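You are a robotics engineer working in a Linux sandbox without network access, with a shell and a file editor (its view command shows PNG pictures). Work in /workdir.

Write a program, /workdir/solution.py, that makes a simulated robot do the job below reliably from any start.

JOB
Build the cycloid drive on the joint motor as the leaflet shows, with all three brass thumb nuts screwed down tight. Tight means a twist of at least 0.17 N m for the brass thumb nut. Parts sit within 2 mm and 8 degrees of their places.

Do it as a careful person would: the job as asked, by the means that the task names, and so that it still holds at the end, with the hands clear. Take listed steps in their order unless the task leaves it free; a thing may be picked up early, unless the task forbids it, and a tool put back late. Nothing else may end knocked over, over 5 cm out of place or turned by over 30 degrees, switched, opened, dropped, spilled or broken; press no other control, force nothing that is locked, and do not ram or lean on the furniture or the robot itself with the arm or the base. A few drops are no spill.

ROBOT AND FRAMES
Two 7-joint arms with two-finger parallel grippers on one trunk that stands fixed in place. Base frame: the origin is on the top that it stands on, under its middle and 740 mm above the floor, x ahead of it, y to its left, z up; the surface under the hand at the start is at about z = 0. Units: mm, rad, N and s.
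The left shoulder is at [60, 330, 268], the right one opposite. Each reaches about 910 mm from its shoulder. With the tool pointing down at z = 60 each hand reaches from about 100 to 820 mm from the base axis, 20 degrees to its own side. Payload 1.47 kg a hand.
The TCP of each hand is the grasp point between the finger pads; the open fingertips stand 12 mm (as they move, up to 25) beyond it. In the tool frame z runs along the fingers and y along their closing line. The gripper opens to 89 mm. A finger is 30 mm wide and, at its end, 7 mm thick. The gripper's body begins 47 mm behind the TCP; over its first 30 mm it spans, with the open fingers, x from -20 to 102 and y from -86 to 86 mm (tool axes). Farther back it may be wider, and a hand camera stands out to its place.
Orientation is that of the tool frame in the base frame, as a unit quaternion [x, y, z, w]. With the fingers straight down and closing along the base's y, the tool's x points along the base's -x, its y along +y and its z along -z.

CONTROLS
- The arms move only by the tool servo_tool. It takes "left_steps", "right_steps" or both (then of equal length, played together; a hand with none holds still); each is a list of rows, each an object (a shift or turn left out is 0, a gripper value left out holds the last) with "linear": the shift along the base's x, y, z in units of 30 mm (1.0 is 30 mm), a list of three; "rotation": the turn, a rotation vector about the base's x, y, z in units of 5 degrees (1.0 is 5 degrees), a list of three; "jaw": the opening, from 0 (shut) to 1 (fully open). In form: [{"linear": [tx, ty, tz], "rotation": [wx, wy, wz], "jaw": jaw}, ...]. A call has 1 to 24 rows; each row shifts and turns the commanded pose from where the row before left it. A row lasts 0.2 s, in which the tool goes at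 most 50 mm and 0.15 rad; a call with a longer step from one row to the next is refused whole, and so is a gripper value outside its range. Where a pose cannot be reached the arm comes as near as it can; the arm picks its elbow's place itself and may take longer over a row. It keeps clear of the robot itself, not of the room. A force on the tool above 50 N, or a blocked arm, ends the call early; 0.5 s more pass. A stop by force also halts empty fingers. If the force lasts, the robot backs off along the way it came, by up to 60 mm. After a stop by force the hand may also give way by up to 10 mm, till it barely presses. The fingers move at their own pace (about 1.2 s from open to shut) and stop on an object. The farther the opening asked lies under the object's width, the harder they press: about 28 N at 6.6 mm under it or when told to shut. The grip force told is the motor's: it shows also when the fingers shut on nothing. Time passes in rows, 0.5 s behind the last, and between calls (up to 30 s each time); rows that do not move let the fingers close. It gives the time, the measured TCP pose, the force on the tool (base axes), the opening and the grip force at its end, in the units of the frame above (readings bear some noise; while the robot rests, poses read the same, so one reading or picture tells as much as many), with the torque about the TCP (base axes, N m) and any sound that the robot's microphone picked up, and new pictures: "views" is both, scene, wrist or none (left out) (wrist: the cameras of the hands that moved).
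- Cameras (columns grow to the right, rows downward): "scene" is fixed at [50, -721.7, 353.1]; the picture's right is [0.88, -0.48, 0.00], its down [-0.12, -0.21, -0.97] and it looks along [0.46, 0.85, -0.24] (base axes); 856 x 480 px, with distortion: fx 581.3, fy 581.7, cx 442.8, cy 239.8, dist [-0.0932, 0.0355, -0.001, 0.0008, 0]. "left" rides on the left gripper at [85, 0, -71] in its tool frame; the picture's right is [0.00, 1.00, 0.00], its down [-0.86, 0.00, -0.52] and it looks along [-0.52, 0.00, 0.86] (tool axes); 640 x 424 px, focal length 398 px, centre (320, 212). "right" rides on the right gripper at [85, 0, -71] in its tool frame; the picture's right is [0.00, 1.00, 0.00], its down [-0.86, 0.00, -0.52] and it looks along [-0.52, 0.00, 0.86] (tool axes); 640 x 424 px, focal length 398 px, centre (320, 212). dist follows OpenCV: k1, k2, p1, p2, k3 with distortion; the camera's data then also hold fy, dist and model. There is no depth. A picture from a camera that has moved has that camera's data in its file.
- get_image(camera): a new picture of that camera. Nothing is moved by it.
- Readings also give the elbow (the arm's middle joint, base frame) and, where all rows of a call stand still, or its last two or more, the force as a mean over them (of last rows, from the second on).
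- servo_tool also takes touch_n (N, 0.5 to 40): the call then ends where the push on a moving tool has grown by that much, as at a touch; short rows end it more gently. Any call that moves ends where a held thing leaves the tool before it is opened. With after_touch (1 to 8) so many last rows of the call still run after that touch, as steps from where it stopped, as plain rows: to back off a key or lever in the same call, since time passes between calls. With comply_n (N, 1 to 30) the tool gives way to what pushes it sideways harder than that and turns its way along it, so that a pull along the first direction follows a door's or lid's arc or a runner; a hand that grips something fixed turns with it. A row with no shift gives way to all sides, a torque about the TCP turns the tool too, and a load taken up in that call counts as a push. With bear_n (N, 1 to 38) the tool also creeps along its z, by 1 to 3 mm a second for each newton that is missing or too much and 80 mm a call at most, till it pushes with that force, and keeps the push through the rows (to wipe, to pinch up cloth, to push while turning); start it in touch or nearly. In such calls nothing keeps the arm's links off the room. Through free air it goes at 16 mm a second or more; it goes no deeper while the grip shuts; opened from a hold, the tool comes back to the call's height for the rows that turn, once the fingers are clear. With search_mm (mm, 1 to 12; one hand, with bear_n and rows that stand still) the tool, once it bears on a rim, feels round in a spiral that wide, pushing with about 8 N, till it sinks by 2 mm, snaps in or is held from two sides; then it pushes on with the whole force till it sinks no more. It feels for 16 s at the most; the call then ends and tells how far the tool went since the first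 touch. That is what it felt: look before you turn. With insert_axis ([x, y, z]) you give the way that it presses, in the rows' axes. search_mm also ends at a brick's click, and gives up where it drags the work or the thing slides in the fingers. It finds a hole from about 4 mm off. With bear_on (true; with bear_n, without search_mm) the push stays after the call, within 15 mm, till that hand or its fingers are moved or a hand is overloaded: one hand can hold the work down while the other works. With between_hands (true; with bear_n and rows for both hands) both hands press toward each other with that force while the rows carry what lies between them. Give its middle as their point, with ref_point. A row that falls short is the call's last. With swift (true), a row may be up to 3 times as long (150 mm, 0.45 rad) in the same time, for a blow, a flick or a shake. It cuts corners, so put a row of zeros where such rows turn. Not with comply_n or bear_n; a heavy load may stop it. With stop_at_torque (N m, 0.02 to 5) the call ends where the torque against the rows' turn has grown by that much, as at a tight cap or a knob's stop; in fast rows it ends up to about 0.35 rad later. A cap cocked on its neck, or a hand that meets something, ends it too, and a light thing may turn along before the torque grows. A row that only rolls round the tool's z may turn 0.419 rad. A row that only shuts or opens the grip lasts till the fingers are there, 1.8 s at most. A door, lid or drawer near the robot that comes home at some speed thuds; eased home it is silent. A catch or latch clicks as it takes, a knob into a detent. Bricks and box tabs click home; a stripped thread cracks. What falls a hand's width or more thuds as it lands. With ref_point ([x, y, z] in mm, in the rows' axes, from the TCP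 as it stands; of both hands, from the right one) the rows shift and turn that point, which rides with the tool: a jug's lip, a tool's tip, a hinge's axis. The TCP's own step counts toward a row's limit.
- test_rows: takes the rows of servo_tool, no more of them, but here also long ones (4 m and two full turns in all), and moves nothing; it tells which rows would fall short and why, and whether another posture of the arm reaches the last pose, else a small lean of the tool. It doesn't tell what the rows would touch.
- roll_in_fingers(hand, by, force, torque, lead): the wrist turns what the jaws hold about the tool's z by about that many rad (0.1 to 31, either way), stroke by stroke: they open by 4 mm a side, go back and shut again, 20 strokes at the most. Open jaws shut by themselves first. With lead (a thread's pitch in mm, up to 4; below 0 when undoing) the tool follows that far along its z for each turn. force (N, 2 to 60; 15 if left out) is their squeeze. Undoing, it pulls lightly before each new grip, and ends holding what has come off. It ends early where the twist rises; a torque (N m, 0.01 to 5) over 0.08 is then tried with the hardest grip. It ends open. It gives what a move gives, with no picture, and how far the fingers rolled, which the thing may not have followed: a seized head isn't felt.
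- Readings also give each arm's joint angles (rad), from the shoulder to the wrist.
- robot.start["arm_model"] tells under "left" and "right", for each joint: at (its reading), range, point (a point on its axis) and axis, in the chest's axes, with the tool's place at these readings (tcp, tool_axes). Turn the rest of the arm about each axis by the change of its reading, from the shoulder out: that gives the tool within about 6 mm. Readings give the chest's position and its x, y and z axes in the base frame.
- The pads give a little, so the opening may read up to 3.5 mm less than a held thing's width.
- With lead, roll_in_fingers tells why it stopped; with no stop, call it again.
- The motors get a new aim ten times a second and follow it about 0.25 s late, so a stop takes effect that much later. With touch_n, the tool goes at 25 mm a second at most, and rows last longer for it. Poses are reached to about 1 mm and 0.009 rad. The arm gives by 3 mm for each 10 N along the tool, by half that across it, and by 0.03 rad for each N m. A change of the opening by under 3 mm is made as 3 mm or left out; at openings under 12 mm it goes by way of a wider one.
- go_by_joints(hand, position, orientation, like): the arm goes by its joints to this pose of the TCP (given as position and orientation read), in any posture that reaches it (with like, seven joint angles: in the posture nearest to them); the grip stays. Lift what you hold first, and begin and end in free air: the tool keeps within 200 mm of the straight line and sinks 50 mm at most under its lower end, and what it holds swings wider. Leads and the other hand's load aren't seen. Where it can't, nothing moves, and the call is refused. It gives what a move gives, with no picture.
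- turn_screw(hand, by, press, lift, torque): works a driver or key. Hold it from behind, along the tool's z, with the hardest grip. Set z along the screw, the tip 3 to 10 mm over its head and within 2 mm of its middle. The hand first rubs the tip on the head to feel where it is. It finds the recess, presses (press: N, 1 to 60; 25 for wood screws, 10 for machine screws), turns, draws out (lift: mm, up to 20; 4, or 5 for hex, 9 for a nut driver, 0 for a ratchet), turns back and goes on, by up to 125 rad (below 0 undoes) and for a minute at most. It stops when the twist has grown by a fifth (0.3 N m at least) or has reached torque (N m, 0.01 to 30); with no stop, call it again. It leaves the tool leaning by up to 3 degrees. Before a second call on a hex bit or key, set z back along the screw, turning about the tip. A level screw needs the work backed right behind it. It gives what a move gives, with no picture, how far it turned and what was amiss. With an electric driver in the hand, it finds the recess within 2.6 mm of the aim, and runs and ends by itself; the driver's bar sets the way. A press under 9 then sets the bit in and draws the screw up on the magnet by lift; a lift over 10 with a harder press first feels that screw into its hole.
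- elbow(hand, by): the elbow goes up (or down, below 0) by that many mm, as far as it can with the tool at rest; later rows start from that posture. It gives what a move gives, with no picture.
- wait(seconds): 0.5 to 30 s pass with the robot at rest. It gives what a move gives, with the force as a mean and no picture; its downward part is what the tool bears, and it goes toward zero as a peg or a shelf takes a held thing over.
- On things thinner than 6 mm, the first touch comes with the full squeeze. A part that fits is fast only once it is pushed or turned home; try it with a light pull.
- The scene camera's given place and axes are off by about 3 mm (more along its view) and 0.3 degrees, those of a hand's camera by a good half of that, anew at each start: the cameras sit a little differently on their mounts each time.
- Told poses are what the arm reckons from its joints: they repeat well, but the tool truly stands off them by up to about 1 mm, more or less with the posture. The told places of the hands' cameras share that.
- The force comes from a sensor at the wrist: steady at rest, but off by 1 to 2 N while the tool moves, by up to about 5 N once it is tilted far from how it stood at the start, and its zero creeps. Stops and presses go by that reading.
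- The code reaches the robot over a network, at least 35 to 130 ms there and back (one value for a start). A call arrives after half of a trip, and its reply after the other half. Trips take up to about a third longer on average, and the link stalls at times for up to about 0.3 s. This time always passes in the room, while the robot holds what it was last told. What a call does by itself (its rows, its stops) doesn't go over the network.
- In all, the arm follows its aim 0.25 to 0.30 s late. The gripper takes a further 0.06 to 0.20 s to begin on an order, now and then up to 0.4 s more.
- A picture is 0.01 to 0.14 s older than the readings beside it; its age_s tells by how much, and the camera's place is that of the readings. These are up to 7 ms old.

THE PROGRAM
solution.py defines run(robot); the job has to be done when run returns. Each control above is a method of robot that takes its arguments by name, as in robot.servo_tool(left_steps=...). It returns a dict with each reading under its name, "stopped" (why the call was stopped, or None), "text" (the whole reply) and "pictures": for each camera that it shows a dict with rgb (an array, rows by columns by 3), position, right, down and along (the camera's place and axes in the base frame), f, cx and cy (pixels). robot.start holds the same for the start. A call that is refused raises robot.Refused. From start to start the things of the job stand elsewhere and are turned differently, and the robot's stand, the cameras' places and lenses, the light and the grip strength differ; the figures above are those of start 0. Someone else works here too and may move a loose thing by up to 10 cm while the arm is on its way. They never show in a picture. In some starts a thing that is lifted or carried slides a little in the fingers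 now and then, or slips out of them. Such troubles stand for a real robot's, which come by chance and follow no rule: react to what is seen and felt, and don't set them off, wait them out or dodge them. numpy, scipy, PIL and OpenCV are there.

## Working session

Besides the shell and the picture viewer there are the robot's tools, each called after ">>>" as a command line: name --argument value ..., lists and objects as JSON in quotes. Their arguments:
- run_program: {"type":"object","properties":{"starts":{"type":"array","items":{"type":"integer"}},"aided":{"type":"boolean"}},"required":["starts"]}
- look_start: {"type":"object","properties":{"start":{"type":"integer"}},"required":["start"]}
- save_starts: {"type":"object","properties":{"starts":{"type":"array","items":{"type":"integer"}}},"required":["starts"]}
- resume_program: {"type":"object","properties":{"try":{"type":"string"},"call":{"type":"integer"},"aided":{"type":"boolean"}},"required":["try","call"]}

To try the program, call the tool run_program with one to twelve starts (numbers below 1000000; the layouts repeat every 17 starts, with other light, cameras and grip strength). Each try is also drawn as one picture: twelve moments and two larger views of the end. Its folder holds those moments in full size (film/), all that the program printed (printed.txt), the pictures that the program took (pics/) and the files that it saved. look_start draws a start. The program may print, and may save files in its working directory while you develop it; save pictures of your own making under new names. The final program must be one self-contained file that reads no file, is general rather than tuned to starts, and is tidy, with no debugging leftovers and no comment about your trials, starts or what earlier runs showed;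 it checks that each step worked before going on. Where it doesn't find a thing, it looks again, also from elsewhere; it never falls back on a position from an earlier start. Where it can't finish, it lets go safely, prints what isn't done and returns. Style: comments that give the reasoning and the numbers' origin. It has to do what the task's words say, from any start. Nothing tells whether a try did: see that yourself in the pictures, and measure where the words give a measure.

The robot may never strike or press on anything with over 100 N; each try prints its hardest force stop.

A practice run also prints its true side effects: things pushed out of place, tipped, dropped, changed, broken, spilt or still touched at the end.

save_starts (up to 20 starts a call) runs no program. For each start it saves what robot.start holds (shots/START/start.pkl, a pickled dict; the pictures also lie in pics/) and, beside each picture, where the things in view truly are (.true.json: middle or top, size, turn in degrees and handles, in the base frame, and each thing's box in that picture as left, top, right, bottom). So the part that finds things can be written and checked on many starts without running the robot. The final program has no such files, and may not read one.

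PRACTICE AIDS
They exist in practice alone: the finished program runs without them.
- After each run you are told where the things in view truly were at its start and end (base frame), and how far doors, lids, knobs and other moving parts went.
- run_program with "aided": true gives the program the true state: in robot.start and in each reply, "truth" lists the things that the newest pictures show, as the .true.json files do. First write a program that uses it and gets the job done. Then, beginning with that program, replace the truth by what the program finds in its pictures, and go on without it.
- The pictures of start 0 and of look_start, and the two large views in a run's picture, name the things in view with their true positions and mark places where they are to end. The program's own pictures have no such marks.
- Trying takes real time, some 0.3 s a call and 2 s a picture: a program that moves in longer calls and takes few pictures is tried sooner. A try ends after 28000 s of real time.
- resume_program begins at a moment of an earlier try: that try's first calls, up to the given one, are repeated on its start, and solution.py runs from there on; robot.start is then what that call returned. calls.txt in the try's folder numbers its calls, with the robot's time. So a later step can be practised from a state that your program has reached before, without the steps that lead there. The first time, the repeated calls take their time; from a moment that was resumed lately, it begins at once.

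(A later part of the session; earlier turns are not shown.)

```bash
cd /workdir/dev; cut -c1-200 ../runs/024_start7/log.txt
```

```text
[2 4]    go_by_joints right {} [400.4, -339.9, 360.1] [-0.2, 0.1, 0.1] 88.8  []
[4 9]    go_by_joints left {} [400.0, 340.0, 359.6] [-0.1, 0.4, 0.4] 88.8  []
[6 10]    go_by_joints left {} [399.8, 339.9, 359.5] [0.0, 0.5, 0.3] 88.8  []
[7 12] posture [-18.  280.  551.1] [-0.414, -0.485, 0.286, 2.1, 0.131, 1.511, -0.168]
[11 17] (220, 187, 0, 0) None max y 340.1 [-179.1  340.1  445.1] swing -152 [0.136, -1.087, 0.447, 2.772, 0.398, 1.422, -0.435]
[15 22] (330, 0, 0, 0) None max y 288.1 [ 37.  281.8 561. ] swing -48 [-0.15, -0.204, 0.991, 2.239, 0.197, 1.025, -0.155]
[19 27] (150, 239, 0, -0.45) None max y 331.0 [-160.   330.9  468. ] swing -156 [0.122, -0.979, 0.52, 2.697, 0.239, 1.782, -0.452]
[21 30] (290, 205, 0, -0.3) None max y 280.0 [-41.9 279.9 543.2] swing -92 [-0.188, -0.531, 0.606, 2.496, 0.244, 1.407, -0.271]
[29 39] (330, 0, -1.5, 0) None max y 301.1 [ 54.  298.1 563.9] swing -25 [0.195, -0.138, 0.668, 2.243, 0.099, 1.014, -1.576]
[31 42] (230, 130, -1.5, 0) None max y 370.1 [-118.2  370.1  502.8] swing -110 [0.349, -0.808, 0.454, 2.721, 0.349, 1.197, -1.827]
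[35 47] (240, 100, -1.5, 1.15) None max y 361.0 [ 96.9 323.  563. ] swing 25 [0.354, -0.049, -0.131, 2.529, 0.841, 1.567, -2.609]
[47 63] (330, 0, 1.5, 0) None max y 378.0 [-64.  160.9 479. ] swing -203 [-0.691, -0.813, 1.309, 2.187, 0.808, 1.319, 0.871]
[55 73] (330, 450, 0, 0) None max y 187.1 [  3.  185.9 522.1] swing -109 [-1.021, -0.693, 0.539, 2.639, 0.37, 1.145, -0.323]
[61 80] (230, 130, 1.5, 0) None max y 194.9 [-184.1  195.9  373. ] swing -273 [-0.36, -1.319, 0.888, 2.649, 0.852, 1.639, 0.651]
[67 88] (330, 0, 0, 0) None max y 190.0 [-47.1 187.  506. ] swing -173 [-0.639, -0.67, 1.316, 2.197, 0.693, 1.234, -0.539]
[69 91]    go_by_joints left {} [399.6, 339.6, 360.5] [0.2, 0.7, -0.3] 88.8  []
[70 92] posture [ 11.  185.9 524. ] [-1.026, -0.663, 0.675, 2.082, 0.398, 1.602, -0.443]
[74 98] (220, 187, 0, 0) None max y 225.0 [-195.  225.  381.] swing -248 [-0.272, -1.316, 0.674, 2.737, 0.649, 1.635, -0.759]
[78 102] (330, 0, 0, 0) None max y 172.0 [-66.9 149.  468. ] swing -213 [-0.723, -0.869, 1.311, 2.18, 0.853, 1.363, -0.668]
[82 108] (150, 239, 0, -0.45) None max y 238.1 [-185.1  238.1  410. ] swing -238 [-0.222, -1.203, 0.74, 2.679, 0.375, 1.89, -0.763]
[84 110] (290, 205, 0, -0.3) None max y 173.0 [-66.9 173.1 487. ] swing -198 [-0.674, -0.836, 0.974, 2.47, 0.518, 1.552, -0.588]
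[92 120] (330, 0, -1.5, 0) None max y 254.8 [  9.  256.  552.2] swing -86 [-0.398, -0.326, 1.199, 2.236, 0.353, 1.054, -1.785]
[94 123] (230, 130, -1.5, 0) None max y 312.1 [-155.   313.1  473.2] swing -175 [0.072, -0.937, 0.679, 2.704, 0.548, 1.297, -2.019]
[98 128] (240, 100, -1.5, 1.15) None max y 317.9 [ 98.1 317.9 563. ] swing 22 [-0.03, -0.047, 0.25, 2.527, 0.848, 1.574, -2.634]
[110 143] (330, 0, 1.5, 0) None max y 319.0 [-75.2 129.1 441. ] swing -232 [-0.768, -0.988, 1.29, 2.168, 0.941, 1.457, 0.771]
[118 154] (330, 450, 0, 0) None max y 155.0 [ 29.  154.9 506.9] swing -147 [-1.206, -0.77, 0.691, 2.627, 0.496, 1.199, -0.449]
[124 161] (230, 130, 1.5, 0) None max y 167.2 [-179.   167.1  340.1] swing -288 [-0.457, -1.429, 0.906, 2.639, 0.915, 1.745, 0.571]
[130 168] (330, 0, 0, 0) None max y 158.0 [-67.9 146.9 465. ] swing -215 [-0.73, -0.883, 1.307, 2.176, 0.864, 1.375, -0.674]
[130 168] cpu 0 elbow y (521.9, 1, [370.3, 277.8, 330.1])
```

```bash
cd /workdir/dev; ls; wc -l p*.py; cat mk.sh; cat p1_base.py p5_arm.py
```

```text
base2.py
brief.sh
core.py
core_v1.py
dv.py
e.py
ed.py
exp_elbow.py
exp_hub.py
exp_reach.py
exp_settle.py
exp_small.py
exp_survey.py
layouts.pkl
mk.sh
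old
p1_base.py
p2_view.py
p3_shapes.py
p4_survey.py
p5_arm.py
p6_job.py
sheet.py
t1.py
t_cal.py
t_cal2.py
t_dims.py
t_fit.py
t_survey.py
tail.py
  120 p1_base.py
   61 p2_view.py
  324 p3_shapes.py
  170 p4_survey.py
  125 p5_arm.py
  500 p6_job.py
 1300 total
cd /workdir/dev; cat p1_base.py p2_view.py p3_shapes.py p4_survey.py p5_arm.py p6_job.py > core.py; cat core.py tail.py $1 > ../solution.py; python3 -m pyflakes core.py 2>/dev/null || python3 -c "import core"
"""Builds the cycloid drive on the joint motor, in the leaflet's order.

The hand cameras survey the table and are calibrated on the motor. Each part is looked at from close by, gripped,
measured in the fingers, lowered by touch and checked in a picture. Lengths are in mm, angles in rad; the sizes of the
parts and of the gripper were measured in the hand cameras' pictures.
"""
import re
from collections import namedtuple
from contextlib import suppress
from functools import lru_cache
from itertools import cycle, islice, product

import cv2
import numpy as np
from scipy.spatial.transform import Rotation

TURN = 2 * np.pi


class Trouble(Exception):
    """A step went wrong in a way that the program can't mend."""


class Missed(Exception):
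    """A part is not where it was thought to be, so the table has to be looked over again."""


def unit(angle):
    return np.stack([np.cos(angle), np.sin(angle)], -1)


def bearing(vector):
    return np.arctan2(vector[1], vector[0])


def wrap(angle, period=TURN):
    return (angle + period / 2) % period - period / 2


def spin(vector):
    return Rotation.from_rotvec(vector).as_matrix()


def lattice(*axes):
    return np.stack(np.meshgrid(*axes, indexing='ij'), -1)


def attitude(yaw, lean=0., twist=0.):
    """Axes turned by twist about z, then leant by lifting the side that x points to, then turned by yaw."""
    return Rotation.from_euler('ZYZ', [yaw, -lean, twist]).as_matrix()


def placed(points, pose):
    """Where the points of a thing are when it stands at the pose (x, y, z, yaw[, lean[, twist]])."""
    return points @ attitude(*pose[3:]).T + pose[:3]


def pose_of(place, axes):
    yaw, lean = bearing(-axes[:, 2]), np.arccos(np.clip(axes[2, 2], -1, 1))
    return np.r_[place, yaw, lean, bearing(axes[:, 0] @ attitude(yaw, lean))]


def drum(x, y, radius, bottom, top):
    """Points round an upright cylinder."""
    angle, z = lattice(np.arange(16) * TURN / 16, np.linspace(bottom, top, 5)).reshape(-1, 2).T
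    return np.c_[[x, y] + radius * unit(angle), z]


def gap(points, cylinders):
    """The least distance of the points from the upright cylinders (x, y, radius, bottom, top), up to 50 mm."""
    x, y, radius, bottom, top = np.reshape(cylinders, (-1, 5)).T
    aside = np.hypot(points[:, :1] - x, points[:, 1:2] - y) - radius
    return np.maximum(aside, np.maximum(points[:, 2:] - top, bottom - points[:, 2:])).min(initial=50)


# ---------------------------------------------------------------- the robot's build

SHOULDER = {'left': np.array([60., 330.]), 'right': np.array([60., -330.])}
FULL_OPENING = 89.

# Upright cylinders (x, y, radius, bottom, top): the arms' feet, columns and shoulders, the trunk and its bracket.
ROBOT = [(*at, *size) for at in SHOULDER.values() for size in ((64, 0, 12), (50, 0, 200), (70, 200, 340))] \
    + [(0, 0, 47, 0, 60), (0, 0, 40, 60, 400), (45, 0, 30, 75, 115)]

# The hand frame is the tool frame turned over: x points to the camera's side and z up the wrist.
FLIP = np.diag([1., -1., -1.])
# The camera's nominal place and axes (right, down, along) in the hand frame; calibration finds what it is off by.
CAMERA_PLACE = np.array([85., 0., 71.])
CAMERA_AXES = np.array([[0, -1, 0], [-.856, 0, .517], [-.517, 0, -.856]]).T
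# Boxes (x0, x1, y0, y1, z0, z1) in the hand frame. A finger's count y from its pad and z from its tip.
FINGER = [(-15, 15, 0, 7, 0, 20), (-15, 15, 0, 12.5, 20, 43), (-16, 16, 0, 28, 43, 63), (-18, 18, 0, 44, 63, 95)]
BODY = [(-25, 32, -54, 54, 43, 150), (-56, -25, -35, 35, 78, 118), (30, 103, -24, 24, 59, 85),
        (103, 116, -24, 24, 70, 97), (-40, 40, -40, 40, 150, 280)]


def tip_reach(opening):
    """How far the fingertips stand beyond the TCP; the fingers swing back as they open."""
    return np.interp(opening, [30, 45, 60, 89], [25.1, 23.7, 21, 12.3])


def tip_depth(opening, lean):
    """How far the lowest corner of the fingertips lies under the TCP."""
    return tip_reach(opening) * np.cos(lean) + 15 * abs(np.sin(lean))


def finger_boxes(opening):
    return [(x0, x1, *sorted(side * (opening / 2 + np.array([y0, y1]))), z0 - tip_reach(opening), z1 - tip_reach(opening))
            for x0, x1, y0, y1, z0, z1 in FINGER for side in (-1, 1)]


@lru_cache
def hand_points(opening):
    """Points on the hand's surface: close together on the fingers, which pass between pins, sparse elsewhere."""
    points = []
    for box in finger_boxes(opening) + BODY:
        low, high = np.array(box[::2], float), np.array(box[1::2], float)
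        counts = np.ceil((high - low) / ([3.5, 3.5, 10] if low[2] < 10 else 18)).astype(int) + 1
        block = lattice(*map(np.linspace, low, high, counts)).reshape(-1, 3)
        points.append(block[((block == low) | (block == high)).any(1)])
    return np.concatenate(points)


# ---------------------------------------------------------------- moving an arm

PARKED = {'left': np.array([400., 340, 360, 0, 0]), 'right': np.array([400., -340, 360, 0, 0])}
# Joint angles near the parked poses. An arm keeps its posture from there on; the left elbow has to lean in, off the wall.
POSTURE = {'left': [-.5, -.55, .35, 2.19, .2, 1.45, -.2], 'right': [0, -.48, 0, 2.19, 0, 1.42, 0]}


class Arm:
    """One arm. A pose is (x, y, z, yaw, lean) of its hand frame, with the yaw not wrapped: joint 7 has its ends."""

    def __init__(self, robot, side):
        self.robot, self.side, self.shoulder = robot, side, SHOULDER[side]
        self.mount, self.motor = np.zeros(6), None
        self.held, self.span = None, 0.  # the part in the hand frame, and the opening at which it is held
        self.yaw, self.usual_swing = 0., None
        self.read(robot.start, anew=True)

    def read(self, reply, anew=False):
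        """Takes in a reply; anew, rows count from where the tool stands. Gives why the call stopped, or None."""
        stopped = reply['stopped']
        self.place = np.array(reply[self.side + '_position'], float)
        self.axes = Rotation.from_quat(reply[self.side + '_orientation']).as_matrix() @ FLIP
        self.opening, self.elbow = reply[self.side + '_gripper_width'], np.array(reply[self.side + '_elbow'])
        self.yaw += wrap(bearing(self.axes[:, 1]) - TURN / 4 - self.yaw)
        lost = self.held and (self.opening < self.span - 3 or 'left the tool' in (stopped or ''))
        if anew or stopped or lost:
            self.aim = self.place, self.axes
        if lost:
            self.held = None
            raise Missed
        return stopped

    def outward(self, place):
        """The yaw that puts the camera on the far side from the shoulder: the middle of joint 7's range."""
        return bearing(place[:2] - self.shoulder)

    def wrist_range(self, pose):
        """How far from the shoulder's axis the wrist is: under 205 mm the elbow is at its end, over 690 it is straight."""
        return np.hypot(*(pose[:2] - 250 * np.sin(pose[4]) * unit(pose[3]) - self.shoulder))

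    def pose(self):
        place, axes = self.aim
        return np.r_[place, self.yaw + wrap(bearing(axes[:, 1]) - TURN / 4 - self.yaw), np.arctan2(axes[2, 0], axes[2, 2])]

    def arc(self, start, goal, step):
        """Poses from start to goal that swing round the shoulder, so that the arm never folds up on the way."""
        first, last = (np.r_[np.hypot(*(pose[:2] - self.shoulder)), self.outward(pose), pose[2:]] for pose in (start, goal))
        change = last - first
        length = np.linalg.norm(change[:3] * [1, max(first[0], last[0]), 1])
        count = int(np.ceil(max(length / step, np.hypot(*change[3:]) / .125, 1)))  # a row may turn 0.15 rad
        way = first + np.arange(1, count + 1)[:, None] / count * change
        return list(np.c_[self.shoulder + way[:, :1] * unit(way[:, 1]), way[:, 2:]])

    def through(self, stops, step):
        return [pose for start, goal in zip([self.pose(), *stops], stops) for pose in self.arc(start, goal, step)]

    def rows(self, frames):
        return [{'linear': list((place - before) / 30),
                 'rotation': list(Rotation.from_matrix(axes @ turned.T).as_rotvec(degrees=True) / 5)}
                for (before, turned), (place, axes) in zip([self.aim, *frames], frames)]

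    def reaches(self, way, then):
        """Whether the arm can follow the way and then take these poses. The test takes 24 rows, so the way is thinned out."""
        poses = way[::-1][::len(way) // (24 - len(then)) + 1][::-1] + list(then)
        rows = self.rows([(pose[:3], attitude(*pose[3:])) for pose in poses])
        return 'every row is in reach' in self.robot.test_rows(**{self.side + '_steps': rows})['text']

    def play(self, frames, opening=None, **options):
        """Moves through (place, axes) frames. Gives why it stopped on the way, or None."""
        for first in range(0, len(frames), 24):
            rows = self.rows(frames[first:first + 24])
            if opening is not None:
                rows[0]['jaw'] = opening / FULL_OPENING
            self.aim = frames[first + len(rows) - 1]
            stopped = self.read(self.robot.servo_tool(**{self.side + '_steps': rows}, **options))
            if stopped or np.linalg.norm(self.place - self.aim[0]) > 5:
                self.aim = self.place, self.axes
                return stopped or 'the arm fell short'
        return None

    def go(self, stops, opening=None, step=40., **options):
        return self.play([(pose[:3], attitude(*pose[3:])) for pose in self.through(stops, step)], opening, **options)

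    def shift(self, by, turn=(0, 0, 0), step=20., **options):
        """A straight move from the commanded pose. A last row that stands still lets the arm settle."""
        count = int(np.ceil(max(np.linalg.norm(by) / step, np.linalg.norm(turn) / .1, 1)))
        return self.play([(self.aim[0] + share * np.array(by), spin(share * np.array(turn)) @ self.aim[1])
                          for share in np.minimum(np.arange(1, count + 2) / count, 1)], **options)

    def home_in(self, goal):
        """The arm reaches poses in steps of about 1 mm and 0.01 rad. This takes the step that is nearest the goal."""
        for _ in range(3):
            off, turn = goal[:3] - self.place, Rotation.from_matrix(attitude(*goal[3:]) @ self.axes.T).as_rotvec()
            if abs(off[:2]).max() < .6 and abs(turn).max() < .007:
                return
            self.shift(np.round(off * .9), turn * (abs(turn) > .006))

    def swing(self):
        """How far the elbow stands beside the upright plane through shoulder and hand."""
        return (self.elbow[:2] - self.shoulder) @ unit(self.outward(self.place) + TURN / 4)

    def swung_out(self):
        """The elbow can creep round over many moves."""
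        return self.usual_swing is None or abs(self.swing() - self.usual_swing) > 30

    def take_posture(self):
        goal = PARKED[self.side]
        orientation = Rotation.from_matrix(attitude(*goal[3:]) @ FLIP).as_quat()
        reply = self.robot.go_by_joints(hand=self.side, position=list(goal[:3]), orientation=list(orientation),
                                        like=POSTURE[self.side])
        self.yaw = goal[3]
        self.read(reply, anew=True)
        self.usual_swing = self.swing()

    def jaws(self, opening):
        self.held = None
        self.read(self.robot.servo_tool(**{self.side + '_steps': [{'jaw': opening / FULL_OPENING}]}))

    def look(self):
        """A picture bears no readings, so they are taken just before it, with the arm at rest."""
        self.read(self.robot.wait(seconds=.5))
        picture = self.robot.get_image(camera=self.side)['pictures'][self.side]
        return View(picture, self.place, self.axes, self.opening, self.mount)
```

```bash
cd /workdir/dev; cat p6_job.py
```

```text
# ---------------------------------------------------------------- the workplace

# Poses for the survey, all above the leaflet's top. Two rows: one looks back at the arms' feet, one ahead.
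SURVEY = {'left': [(540, 330, 340, 0, .35), (540, 80, 340, 0, .35), (340, 80, 330, -.3, 0), (340, 340, 330, 0, 0)],
          'right': [(540, -260, 340, 0, .35), (540, -40, 340, 0, .35), (340, -80, 330, .3, 0), (340, -300, 330, 0, 0)]}
MARGIN = 8  # kept from everything on the way
LIFT = 16  # parts are carried this low over the table: just above the small ones, and not far to fall


def raised(pose, by):
    return pose + [0, 0, by, 0, 0]


def backed(pose, by):
    """The hand drawn back along its fingers."""
    return pose + np.r_[by * attitude(*pose[3:])[:, 2], 0, 0]


class Workplace:
    """What stands where, and how the hands get about without touching it."""

    def __init__(self, robot):
        self.robot = robot
        self.arms = [Arm(robot, side) for side in SHOULDER]
        self.busy = None
        self.motor = self.leaflet = self.fixed = None
        self.cam = np.zeros(2)
        self.loose, self.built, self.mistaken = [], [], []
        self.wanted = dict.fromkeys(KINDS, 1) | {'roller': len(PINS), 'nut': len(POSTS)}
        self.shifts = cycle([(0, 0), (-25, 70), (30, -70)])

    def solids(self, besides=None):
        return np.concatenate([self.fixed] + [part.solids() for part in self.loose + self.built if part is not besides])

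    @staticmethod
    def near(points, solids):
        """The solids that come within 30 mm of the points' box."""
        low, high = points.min(0) - 30, points.max(0) + 30
        aside = np.linalg.norm(solids[:, :2] - solids[:, :2].clip(low[:2], high[:2]), axis=1)
        return solids[(aside < solids[:, 2]) & (solids[:, 4] > low[2])]

    def clearance(self, points, poses, solids):
        """The least gap that these points of the hand frame keep, over all poses; the hand's body also from the table."""
        gaps = []
        for pose in poses:
            at = placed(points, pose)
            gaps += [gap(at, self.near(at, solids)), at[points[:, 2] > 40, 2].min()]
        return min(gaps)

    def headroom(self, points, pose, solids):
        """The least z of the hand at which these points of it pass over the table and what stands on it."""
        at = placed(points, raised(pose, -pose[2]))
        x, y, radius, _, top = self.near(at, solids[solids[:, 4] < 300]).T  # what is taller has to be gone round
        over = np.hypot(at[:, :1] - x, at[:, 1:2] - y) < radius + MARGIN
        return (np.max(over * (top + MARGIN), axis=1, initial=LIFT) - at[:, 2]).max()

    @staticmethod
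    def bulk(arm, opening=None):
        """Points on the hand and on what it holds."""
        return np.concatenate([hand_points(max(arm.opening, opening or 0))] + ([arm.held.points()] if arm.held else []))

    def travel(self, arm, goal, opening=None, then=()):
        """Goes to the goal by a clear way, provided that the arm can then take the further poses. Tells whether it did.

        An empty hand flies level; one with a part keeps low, and climbs only over what is in the way.
        """
        points, solids, step = self.bulk(arm, opening), self.solids(), 20 if arm.held else 35
        for detour in (False, True):
            start = arm.pose()
            middle = (start + goal) / 2
            middle[:2] = arm.shoulder + 360 * unit(arm.outward(middle))
            way = np.array([start] + arm.through([middle] * detour + [goal], step))
            heights = np.array([self.headroom(points, pose, solids) for pose in way])
            if arm.held:
                apart = np.maximum(abs(np.arange(len(way))[:, None] - np.arange(len(way))) - 1, 0)
                way[:, 2] = np.maximum((heights - 25 * apart).max(1), min(start[2], goal[2]))
            else:
                way[:, 2] = max(*heights, start[2], goal[2])
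            way = arm.through([*way, goal], 1.3 * step)
            if self.clearance(points, way, solids) >= min(MARGIN, self.clearance(points, [start, goal], solids)) - 2 \
                    and arm.reaches(way, then) and not arm.go(way, opening):
                return True
        return False

    def engage(self, arm):
        """Only one arm works at a time; the other waits high up on its own side."""
        if self.busy not in (None, arm):
            self.park(self.busy)
        if arm.swung_out():
            self.park(arm)
        self.busy = arm

    def park(self, arm):
        goal = PARKED[arm.side]
        arrived = np.allclose(arm.place, goal[:3], atol=2) or self.motor is not None and self.travel(arm, goal)
        if not arrived:
            arm.shift([0, 0, max(goal[2] - arm.place[2], 0)])
        if not arrived or arm.swung_out():
            arm.take_posture()
        self.busy = None

    def overview(self, arm, shift):
        """Pictures of this arm's half of the table, with the fingers shut so that they hide little."""
        self.engage(arm)
        self.park(arm)
        views = []
        for pose in SURVEY[arm.side]:
            arm.go([pose + np.r_[shift, 0, 0, 0]], opening=0)
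            views.append(arm.look())
        arm.go([PARKED[arm.side]])
        return views

    def round_motor(self, arm):
        """Close pictures of the motor from four sides."""
        self.engage(arm)
        yaws = arm.outward(self.motor) + np.array([-1.9, -.65, .65, 1.9])
        return [arm.look() for yaw in yaws if self.travel(arm, np.r_[self.motor[:2] + 25 * unit(yaw), 195, yaw, 0], 0)]

    def calibrate(self, arm):
        """Each arm keeps its own figure of the motor, so that its own errors cancel."""
        views = self.round_motor(arm)
        if len(views) < 2:
            raise Trouble(f'the {arm.side} hand could not look at the motor')
        quarters = [[self.motor + [0, 0, 0, k * TURN / 4 + turn] for turn in np.linspace(-.15, .15, 7)] for k in range(4)]
        guesses = [search(views[:1], motor_shape, poses, 10, step=2) for poses in quarters]
        arm.motor, arm.mount, share = max((calibrate(views, pose) for pose in guesses), key=lambda result: result[2])
        if share < .4:
            raise Trouble('the motor does not look as expected')
        self.motor, self.fixed = arm.motor, fixed_solids(arm.motor, self.leaflet)
        for view in views:
            view.remount(arm.mount)
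        self.cam += unit(find_cam(views, arm.motor))

    def survey(self):
        """Finds all loose parts anew. If any is missing, it adds views from other places and from round the motor."""
        views = []
        for _ in range(2):
            shift = next(self.shifts)
            fresh = [(arm, self.overview(arm, shift)) for arm in self.arms]
            views += [view for _, some in fresh for view in some]
            if self.motor is None:
                place, quality = find_motor(views)
                if quality < .3:
                    continue
                self.motor = np.r_[place, 0, 0]
                self.leaflet = find_leaflet(views, self.motor)
                self.fixed = fixed_solids(self.motor, self.leaflet)
                for arm, some in fresh:
                    self.calibrate(arm)
                    for view in some:
                        view.remount(arm.mount)
            self.sort_out(views)
            if not self.missing():
                return
        if self.motor is None:
            raise Trouble('the motor was not found')
        views += self.round_motor(self.arms[int(self.motor[1] < 0)])
        for name in self.missing():
            self.hunt(name, views)

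    def missing(self):
        return [name for name, count in self.wanted.items() for _ in range(count - sum(part.name == name for part in self.loose))]

    def zone(self, name):
        """The cells of TABLE where this part may yet be: between wall and rig, and off the parts already found."""
        zone = (abs(TABLE[..., 1] - self.motor[1] - 75) < 515) & (TABLE[..., 0] > 40)
        for *centre, radius, _, _ in [solid for part in self.loose for solid in part.solids()]:
            zone &= np.linalg.norm(TABLE - centre, axis=2) > radius + 5
        for part in self.mistaken:
            zone &= (np.linalg.norm(TABLE - part.middle[:2], axis=2) > 8) | (part.name != name)
        return zone

    def sort_out(self, views):
        """Lists the parts on the open table: the coloured ones by their patches, then the steel ones by their circles."""
        masks = [mask_without(view, motor_bodies(self.motor) + [leaflet_points(self.leaflet)]) for view in views]
        patches = [patch for view, mask in zip(views, masks) for patch in coloured_patches(view, mask)]
        self.loose = []
        for name in ('cover', 'disc', 'nut', 'roller'):
            for _ in range(self.wanted[name]):
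                found = commonest([patch[1:] for patch in patches if patch[0] == name], self.zone(name))
                if found:
                    self.loose.append(Part.resting(name, [*found[:2], 0], found[2]))
        for name in ('hub', 'large bearing', 'small bearing'):
            if self.wanted[name]:
                quality, *spot = likeliest(name, views, masks, self.zone(name), [0])
                if quality > .4:
                    self.loose.append(Part.resting(name, spot))

    def hunt(self, name, views):
        """Looks for a part that may have fallen on its side, or onto the motor's plate, its deck or what is built on it."""
        known = self.loose + [part for part in self.built if part.name in ('roller', 'nut') and name in ('roller', 'nut')]
        bodies = [part.middle + 1.2 * (part.points() - part.middle) for part in known] + [leaflet_points(self.leaflet)]
        masks = [mask_without(view, bodies) for view in views]
        quality, *spot = likeliest(name, views, masks, self.zone(name), [3, *range(46, 95, 8)])
        if quality > .15:
            self.loose.append(Part.resting(name, spot, astray=True))


# ---------------------------------------------------------------- picking up and putting down

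# Leans of the hand. Beyond the first the camera would meet the table, beyond the last the gripper's body.
LEANS = (-.7, -.6, -.45, -.3, 0, .5, .75, 1., 1.15)
# pose: of the hand when it grips; width: of the part between the pads; opening: of the fingers on their way there.
Grasp = namedtuple('Grasp', 'cost arm pose width opening')


def lowerings(held, width):
    """(cost, lean of the hand, the part's lean at rest) for the ways to put a held part down, the best first.

    Leaning the hand stands a fallen part up: let go within 0.5 rad of upright, it drops onto its foot.
    """
    ways = []
    for lean in LEANS:
        part = held.moved(np.zeros(3), attitude(0, lean))
        fall = max(part.bottom() + tip_depth(width, lean) + 1.5, 0)  # where the fingertips meet the table first
        ways += [(20 * rank + 8 * abs(part.tilt - rest) + fall + abs(lean), lean, rest)
                 for rank, rest in enumerate(held.kind.rests) if abs(part.tilt - rest) < (.25 if rest else .52)]
    return sorted(ways)


class Picker(Workplace):
    def __init__(self, robot):
        super().__init__(robot)
        self.failed = []  # poses at which a grip came to nothing

    def grasps(self, part, leans, offsets):
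        """Ways to grip the part, the best first; offsets are the places across the pads where it may lie."""
        kind, solids, found = part.kind, self.solids(part), []
        floor, length = part.bottom() + kind.ledge * (part.tilt < .5), max(solid[4] for solid in kind.solids)
        if abs(part.axes[2, 2]) > .8:
            sides = [(yaw, kind.width) for yaw in np.arange(24) * TURN / 24]
        else:  # on its side, it is taken across its axis or by its ends
            sides = [(part.pose[3] + k * TURN / 4, length if k % 2 else kind.width) for k in range(4)]
        for (yaw, width), lean, offset in product(sides, leans, offsets):
            axes, opening = attitude(yaw, lean), width + (6 if part.astray else 10)
            place = part.middle - axes @ [offset, 0, 4 - tip_reach(width)]
            place[2] = max(place[2], floor + 2.2 + tip_depth(width, lean))
            held, points, pose = part.held_at(place, axes), hand_points(opening), np.r_[place, yaw, lean]
            ways = lowerings(held, width)
            # The pads have to cover the part's middle or, on an upright part, at least its top 3 mm.
            spots = [held.middle] + [held.place + (length - 3) * held.axes[:, 2]] * int(part.tilt < .5)
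            hold = max(min(z + tip_reach(width), 15 - abs(x), 4) for x, _, z in spots)
            if not ways or hold < 1:
                continue
            room = min(self.clearance(points, [backed(pose, by) for by in (0, 45, 100, 160)], solids),
                       5 * gap((placed(points, pose) - part.place) @ part.axes, kind.solids))
            for arm in self.arms:
                turn = wrap(yaw - arm.outward(place))
                if room > 1.5 and abs(turn) < 2.65 and 205 < arm.wrist_range(pose) < 690:  # joint 7 ends at about 3 rad
                    across = max(-place[1] * np.sign(arm.shoulder[1]), 0)
                    cost = ways[0][0] + abs(arm.wrist_range(pose) - 380) / 60 + across / 40 + 2 * (arm is not self.busy) \
                        + abs(turn) + 4 * abs(lean) - min(room, 10) - hold \
                        + 8 * sum(np.allclose(place, at, atol=15) and np.allclose(axes, its, atol=.4) for at, its in self.failed)
                    found.append(Grasp(cost, arm, np.r_[place, arm.outward(place) + turn, lean], width, opening))
        return sorted(found, key=lambda grasp: grasp.cost)

    def approach(self, part):
        """Brings a hand to where it looks at the part; upright and squarely if possible. Gives the grasp, or None."""
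        squarely = [([0], [0])] if part.tilt < .1 and not part.astray else []
        for leans, offsets in squarely + [(LEANS, (0, -5, 5, -10, 10))]:
            grasps = self.grasps(part, leans, offsets)
            for arm in dict.fromkeys(grasp.arm for grasp in grasps):
                self.engage(arm)
                for grasp in [grasp for grasp in grasps if grasp.arm is arm][:40]:
                    if abs(arm.opening - grasp.opening) > 3:
                        arm.jaws(grasp.opening)  # how near the arm goes to the robot's body depends on it
                    if self.travel(arm, backed(grasp.pose, 160), then=[backed(grasp.pose, 80), backed(grasp.pose, -3)]):
                        return grasp
        return None

    def examine(self, grasp, part):
        """Looks at the part from afar and from close by. Gives it as it is found, and the grasp's pose shifted onto it."""
        arm, views, found = grasp.arm, [], part
        for reach in (9, 4):
            views.append(arm.look())
            found, _ = found.identified(views, reach)
            if found.fitted(views[-1:], np.zeros(5))[1] < .3:  # the newest picture counts: someone may have moved it
                self.mistaken = self.mistaken[-2:] + [part]
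                arm.go([backed(grasp.pose, 160)])
                raise Missed
            pose = grasp.pose + np.r_[found.middle - part.middle, 0, 0]
            if self.clearance(hand_points(grasp.opening), [backed(pose, 45)], self.solids(part)) < 1:
                return found, None
            arm.go([backed(pose, 45)])
        same = abs(found.tilt - part.tilt) < .3 and abs(found.axes[:, 2] @ part.axes[:, 2]) > .985
        clear = self.clearance(hand_points(grasp.opening), [pose], self.solids(part)) > 1
        return found, pose if same and clear and arm.reaches([], [pose]) else None

    def pick(self, name):
        """Tries to pick up a part of this name, the one nearest the motor first. Gives the arm that holds it, or None."""
        parts = sorted((part for part in self.loose if part.name == name), key=lambda part: np.hypot(*(part.place[:2] - self.motor[:2])))
        for part in parts:
            grasp = self.approach(part)
            if grasp:
                break
        else:
            self.mistaken = self.mistaken[-2:] + parts[:1]
            raise Missed
        arm = grasp.arm
        found, pose = self.examine(grasp, part)
        self.loose[self.loose.index(part)] = found
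        if pose is not None:
            near = backed(pose, 45)
            arm.home_in(near)
            if not arm.shift(np.r_[(pose - near)[:2], pose[2] - arm.place[2]], step=5, touch_n=6):
                arm.jaws(0)
                if abs(arm.opening - grasp.width + 1) < 3:
                    return self.lift(arm, found)
                arm.jaws(grasp.opening)
            self.failed.append((pose[:3], attitude(*pose[3:])))
        arm.go([backed(arm.pose(), 100)])
        return None

    def lift(self, arm, part):
        held = part.held_at(arm.place, arm.axes)
        arm.held, arm.span = held.moved([0, -held.middle[1], 0], np.eye(3)), arm.opening  # the pads have centred it
        self.loose.remove(part)
        # Further out from among the motor's pins or from beside the robot; the hub's pins show from 40 mm up.
        far = part.astray or abs(arm.pose()[4]) > .1 or part.name == 'hub'
        if 'force' in (arm.shift(arm.axes[:, 2] * (45 if far else LIFT), step=5, touch_n=10) or ''):
            arm.jaws(arm.span + 6)
            raise Trouble(f'the {part.name} is stuck')
        return arm

    def set_aside(self, arm):
        """Puts the held part down, upright if it can, at a free place where an upright hand can take it."""
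        held, start, solids = arm.held, arm.pose(), self.solids()
        opening, size = arm.span + 12, np.linalg.norm(held.points() - held.middle, axis=1).max()
        spots = [np.r_[arm.shoulder + radius * unit(angle), 5] for radius in range(260, 540, 30) for angle in np.arange(-1.3, 1.3, .1)]
        spots = [spot for spot in spots if spot[0] > 180 and gap(spot[None], solids - [0, 0, -size, 10, -10]) > 30]
        for _, lean, rest in lowerings(held, arm.span)[:3]:
            places = []
            for spot, turn in product(spots, np.arange(-2, 2.1, .5)):
                yaw = arm.outward(spot) + turn
                part = held.moved(np.zeros(3), attitude(yaw, lean))
                down = np.r_[spot[:2] - part.middle[:2], max(-part.bottom(), tip_depth(arm.span, lean) + 1.5), yaw, lean]
                if 250 < arm.wrist_range(down) < 600:
                    places.append((np.hypot(*(down - start)[:2]) + 60 * abs(yaw - start[3]) + 40 * abs(turn), down, spot, part))
            clear = (place[1:] for place in sorted(places, key=lambda place: place[0])
                     if self.clearance(hand_points(opening), [place[1], backed(place[1], 80)], solids) > 6)
            for down, spot, part in islice(clear, 0, 60, 3):
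                if self.travel(arm, raised(down, LIFT), then=[raised(down, -4), backed(down, 80)]):
                    arm.shift([0, 0, -LIFT - 2], step=2, touch_n=3)
                    arm.jaws(opening)
                    arm.go([backed(down, 80)], step=20)
                    self.loose.append(Part.resting(held.name, spot * [1, 1, 0], part.pose[3] if rest else part.heading, rest))
                    return
        raise Trouble(f'there is no free place to put the {held.name} down')


# ---------------------------------------------------------------- the job

class Job(Picker):
    @staticmethod
    def measure(arm, reach, depth, spread, swing=0.):
        """Finds how the part sits in the fingers. Of the two, a shift along x or z, one has to be taken as known."""
        turns = np.linspace(-swing, swing, 2 * int(swing / .05) + 1)
        part, share = arm.held.located([arm.look().in_hand()], reach, spread, depth, turns)
        if share > .3:
            arm.held = part

    @staticmethod
    def hand_for(held, seat, yaw):
        """The upright hand's pose that brings the held part to its seat."""
        return np.r_[seat.place - attitude(yaw) @ held.place, yaw, 0]

    def carry(self, arm, seat):
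        """Brings the held part over its seat, with the fingers turned to where they have room. Tells whether it did."""
        held, kind, solids, start, outward = arm.held, seat.kind, self.solids(), arm.pose(), arm.outward(seat.place)
        yaws = outward + wrap(seat.heading - held.heading - outward + np.arange(0, TURN - .01, kind.period or TURN / 48))
        hand = hand_points(kind.width + 5)
        hand = hand[hand[:, 2] > 1 - tip_reach(kind.width)]  # the tips themselves come close to what the part rests on

        def cost(yaw):
            room = self.clearance(hand, [self.hand_for(held, seat, yaw)], solids)
            return abs(yaw - outward) + .3 * abs(yaw - start[3]) - 3 * min(room, 3.5)

        for yaw in sorted(yaws[abs(yaws - outward) < 2.4], key=cost)[:12]:
            down = self.hand_for(held, seat, yaw)
            over = max(self.headroom(self.bulk(arm), down, solids) - down[2], kind.entry + MARGIN - kind.seat)
            if self.travel(arm, raised(down, over), then=[down]):
                return True
        return False

    def insert(self, arm, seat):
        """Lowers the part onto its seat by touch. Tells whether it got there."""
        kind, hover = seat.kind, arm.pose()
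        for _ in range(2):
            self.measure(arm, 1, 6, (.4, .4, 3, 0, .004))  # on the way it may have slid down in the fingers
            yaw = hover[3] + (wrap(seat.heading - arm.held.heading - hover[3], kind.period) if kind.period else 0)
            down = self.hand_for(arm.held, seat, yaw)
            entry = raised(down, kind.entry + 5 - kind.seat)
            if not arm.go([raised(down, max(hover[2], entry[2]) - down[2]), entry], step=5, touch_n=6):
                arm.home_in(entry)
                arm.shift([0, 0, down[2] - 3 - arm.place[2]], step=3, touch_n=4)
            if arm.place[2] > down[2] + 2.5:
                arm.read(self.robot.servo_tool(**{arm.side + '_steps': [{}] * 4}, bear_n=12, search_mm=3), anew=True)
            off = arm.place - down[:3]
            if -6 < off[2] <= 2.5 and np.hypot(*off[:2]) < 4:  # deeper or farther off, it sank beside its pin
                return True
            arm.shift([0, 0, hover[2] - arm.place[2]], step=10)
        return False

    def screw_down(self, arm):
        """The thread is M6 x 1, and the nut runs down some 6 turns. Tells whether it took well over the 0.17 N m asked."""
        arm.held = None
        for _ in range(8):
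            stopped = arm.read(self.robot.roll_in_fingers(hand=arm.side, by=25, force=15, torque=.25, lead=1), anew=True) or ''
            slipped = re.search(r'about ([\d.]+) N m', stopped)  # a weak grip slips a little short of the torque
            if 'rose to the torque' in stopped or slipped and float(slipped[1]) >= .19:
                return True
        return False

    def sits(self, arm, seat):
        """The part as it is seen on its seat, or None. In doubt, the hand looks again from another side."""
        for turn in (0, -.7 * np.sign(arm.yaw - arm.outward(seat.place))):
            arm.go([np.r_[arm.aim[0][:2], 170 if seat.name == 'hub' else 150, arm.pose()[3] + turn, 0]], step=20)
            part, share = seat.located([arm.look()], 1, (.5, .5, 2, 0, .05))
            if share > .35 and abs(part.place[2] - seat.place[2]) < 3:
                return Part(seat.name, seat.place, part.axes)
        return None

    def put_on(self, arm, at, yaw):
        """Brings the held part to its place on the motor and leaves it there. Gives it as it is seen to sit, or None."""
        name, kind = arm.held.name, arm.held.kind
        self.measure(arm, 3, 0, (1, .5, .3, 0, .05), kind.period / 2)
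        seat = Part(name, placed(np.r_[at, kind.seat], arm.motor), attitude(arm.motor[3] + yaw))
        if not (self.carry(arm, seat) and self.insert(arm, seat)):
            return None
        tight = True
        if name == 'nut':
            tight = self.screw_down(arm)
            seat = Part(name, np.r_[seat.place[:2], 77], seat.axes)  # on the cover's arm
        else:
            arm.jaws(kind.width + 5)
        part = self.sits(arm, seat)
        if not (part and tight):
            raise Missed
        return part

    def build(self, name, at, yaw=0.):
        """Puts one part on the motor; at and yaw are its place in the motor's frame."""
        for _ in range(14):
            try:
                arm = self.pick(name)
                if not arm:
                    continue
                # Only a part that was taken squarely from the table sits in the fingers as it has to on the motor.
                square = arm.held.pose[4] < .1 and abs(arm.pose()[4]) < .1 and abs(arm.held.middle[0]) < 3 and not arm.held.astray
                part = square and self.put_on(arm, at, yaw)
                if part:
                    self.built.append(part)
                    self.wanted[name] -= 1
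                    return part
                self.set_aside(arm)
            except Missed:
                self.survey()
        raise Trouble(f'the {name} could not be put in its place')

    def assemble(self):
        for arm in self.arms[::-1]:  # the right one first: it starts in the middle, in the left one's way
            self.park(arm)
        self.survey()
        for pin in PINS:
            self.build('roller', pin)
        # Along the cam the disc has a hollow against the rollers; it turns back by a seventh of the cam's turn.
        cam = bearing(self.cam)
        self.build('small bearing', ECCENTRIC * unit(cam))
        disc = self.build('disc', ECCENTRIC * unit(cam), (np.pi - cam) / 7)
        self.build('hub', (0, 0), disc.heading - self.motor[3])  # its pins go into the holes, one in each lobe
        self.build('large bearing', (0, 0))
        self.build('cover', (0, 0))
        for post in POSTS:
            self.build('nut', post)

    def clear_hands(self):
        """Puts down what a hand still holds, where it is if there is no better place, and parks it."""
        arm = self.busy
        if arm:
            with suppress(Trouble, Missed):
                if arm.held:
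                    self.set_aside(arm)
            with suppress(Missed):
                if arm.held:
                    arm.shift([0, 0, -arm.place[2]], step=5, touch_n=3)
                    arm.jaws(arm.span + 6)
            self.park(arm)


def run(robot):
    job = Job(robot)
    try:
        job.assemble()
        print('The drive is built and its three nuts are tight.')
    except (Trouble, robot.Refused) as trouble:
        print(f'Not finished: {trouble}. Still to be put on:', {name: count for name, count in job.wanted.items() if count})
    with suppress(robot.Refused):
        job.clear_hands()
```

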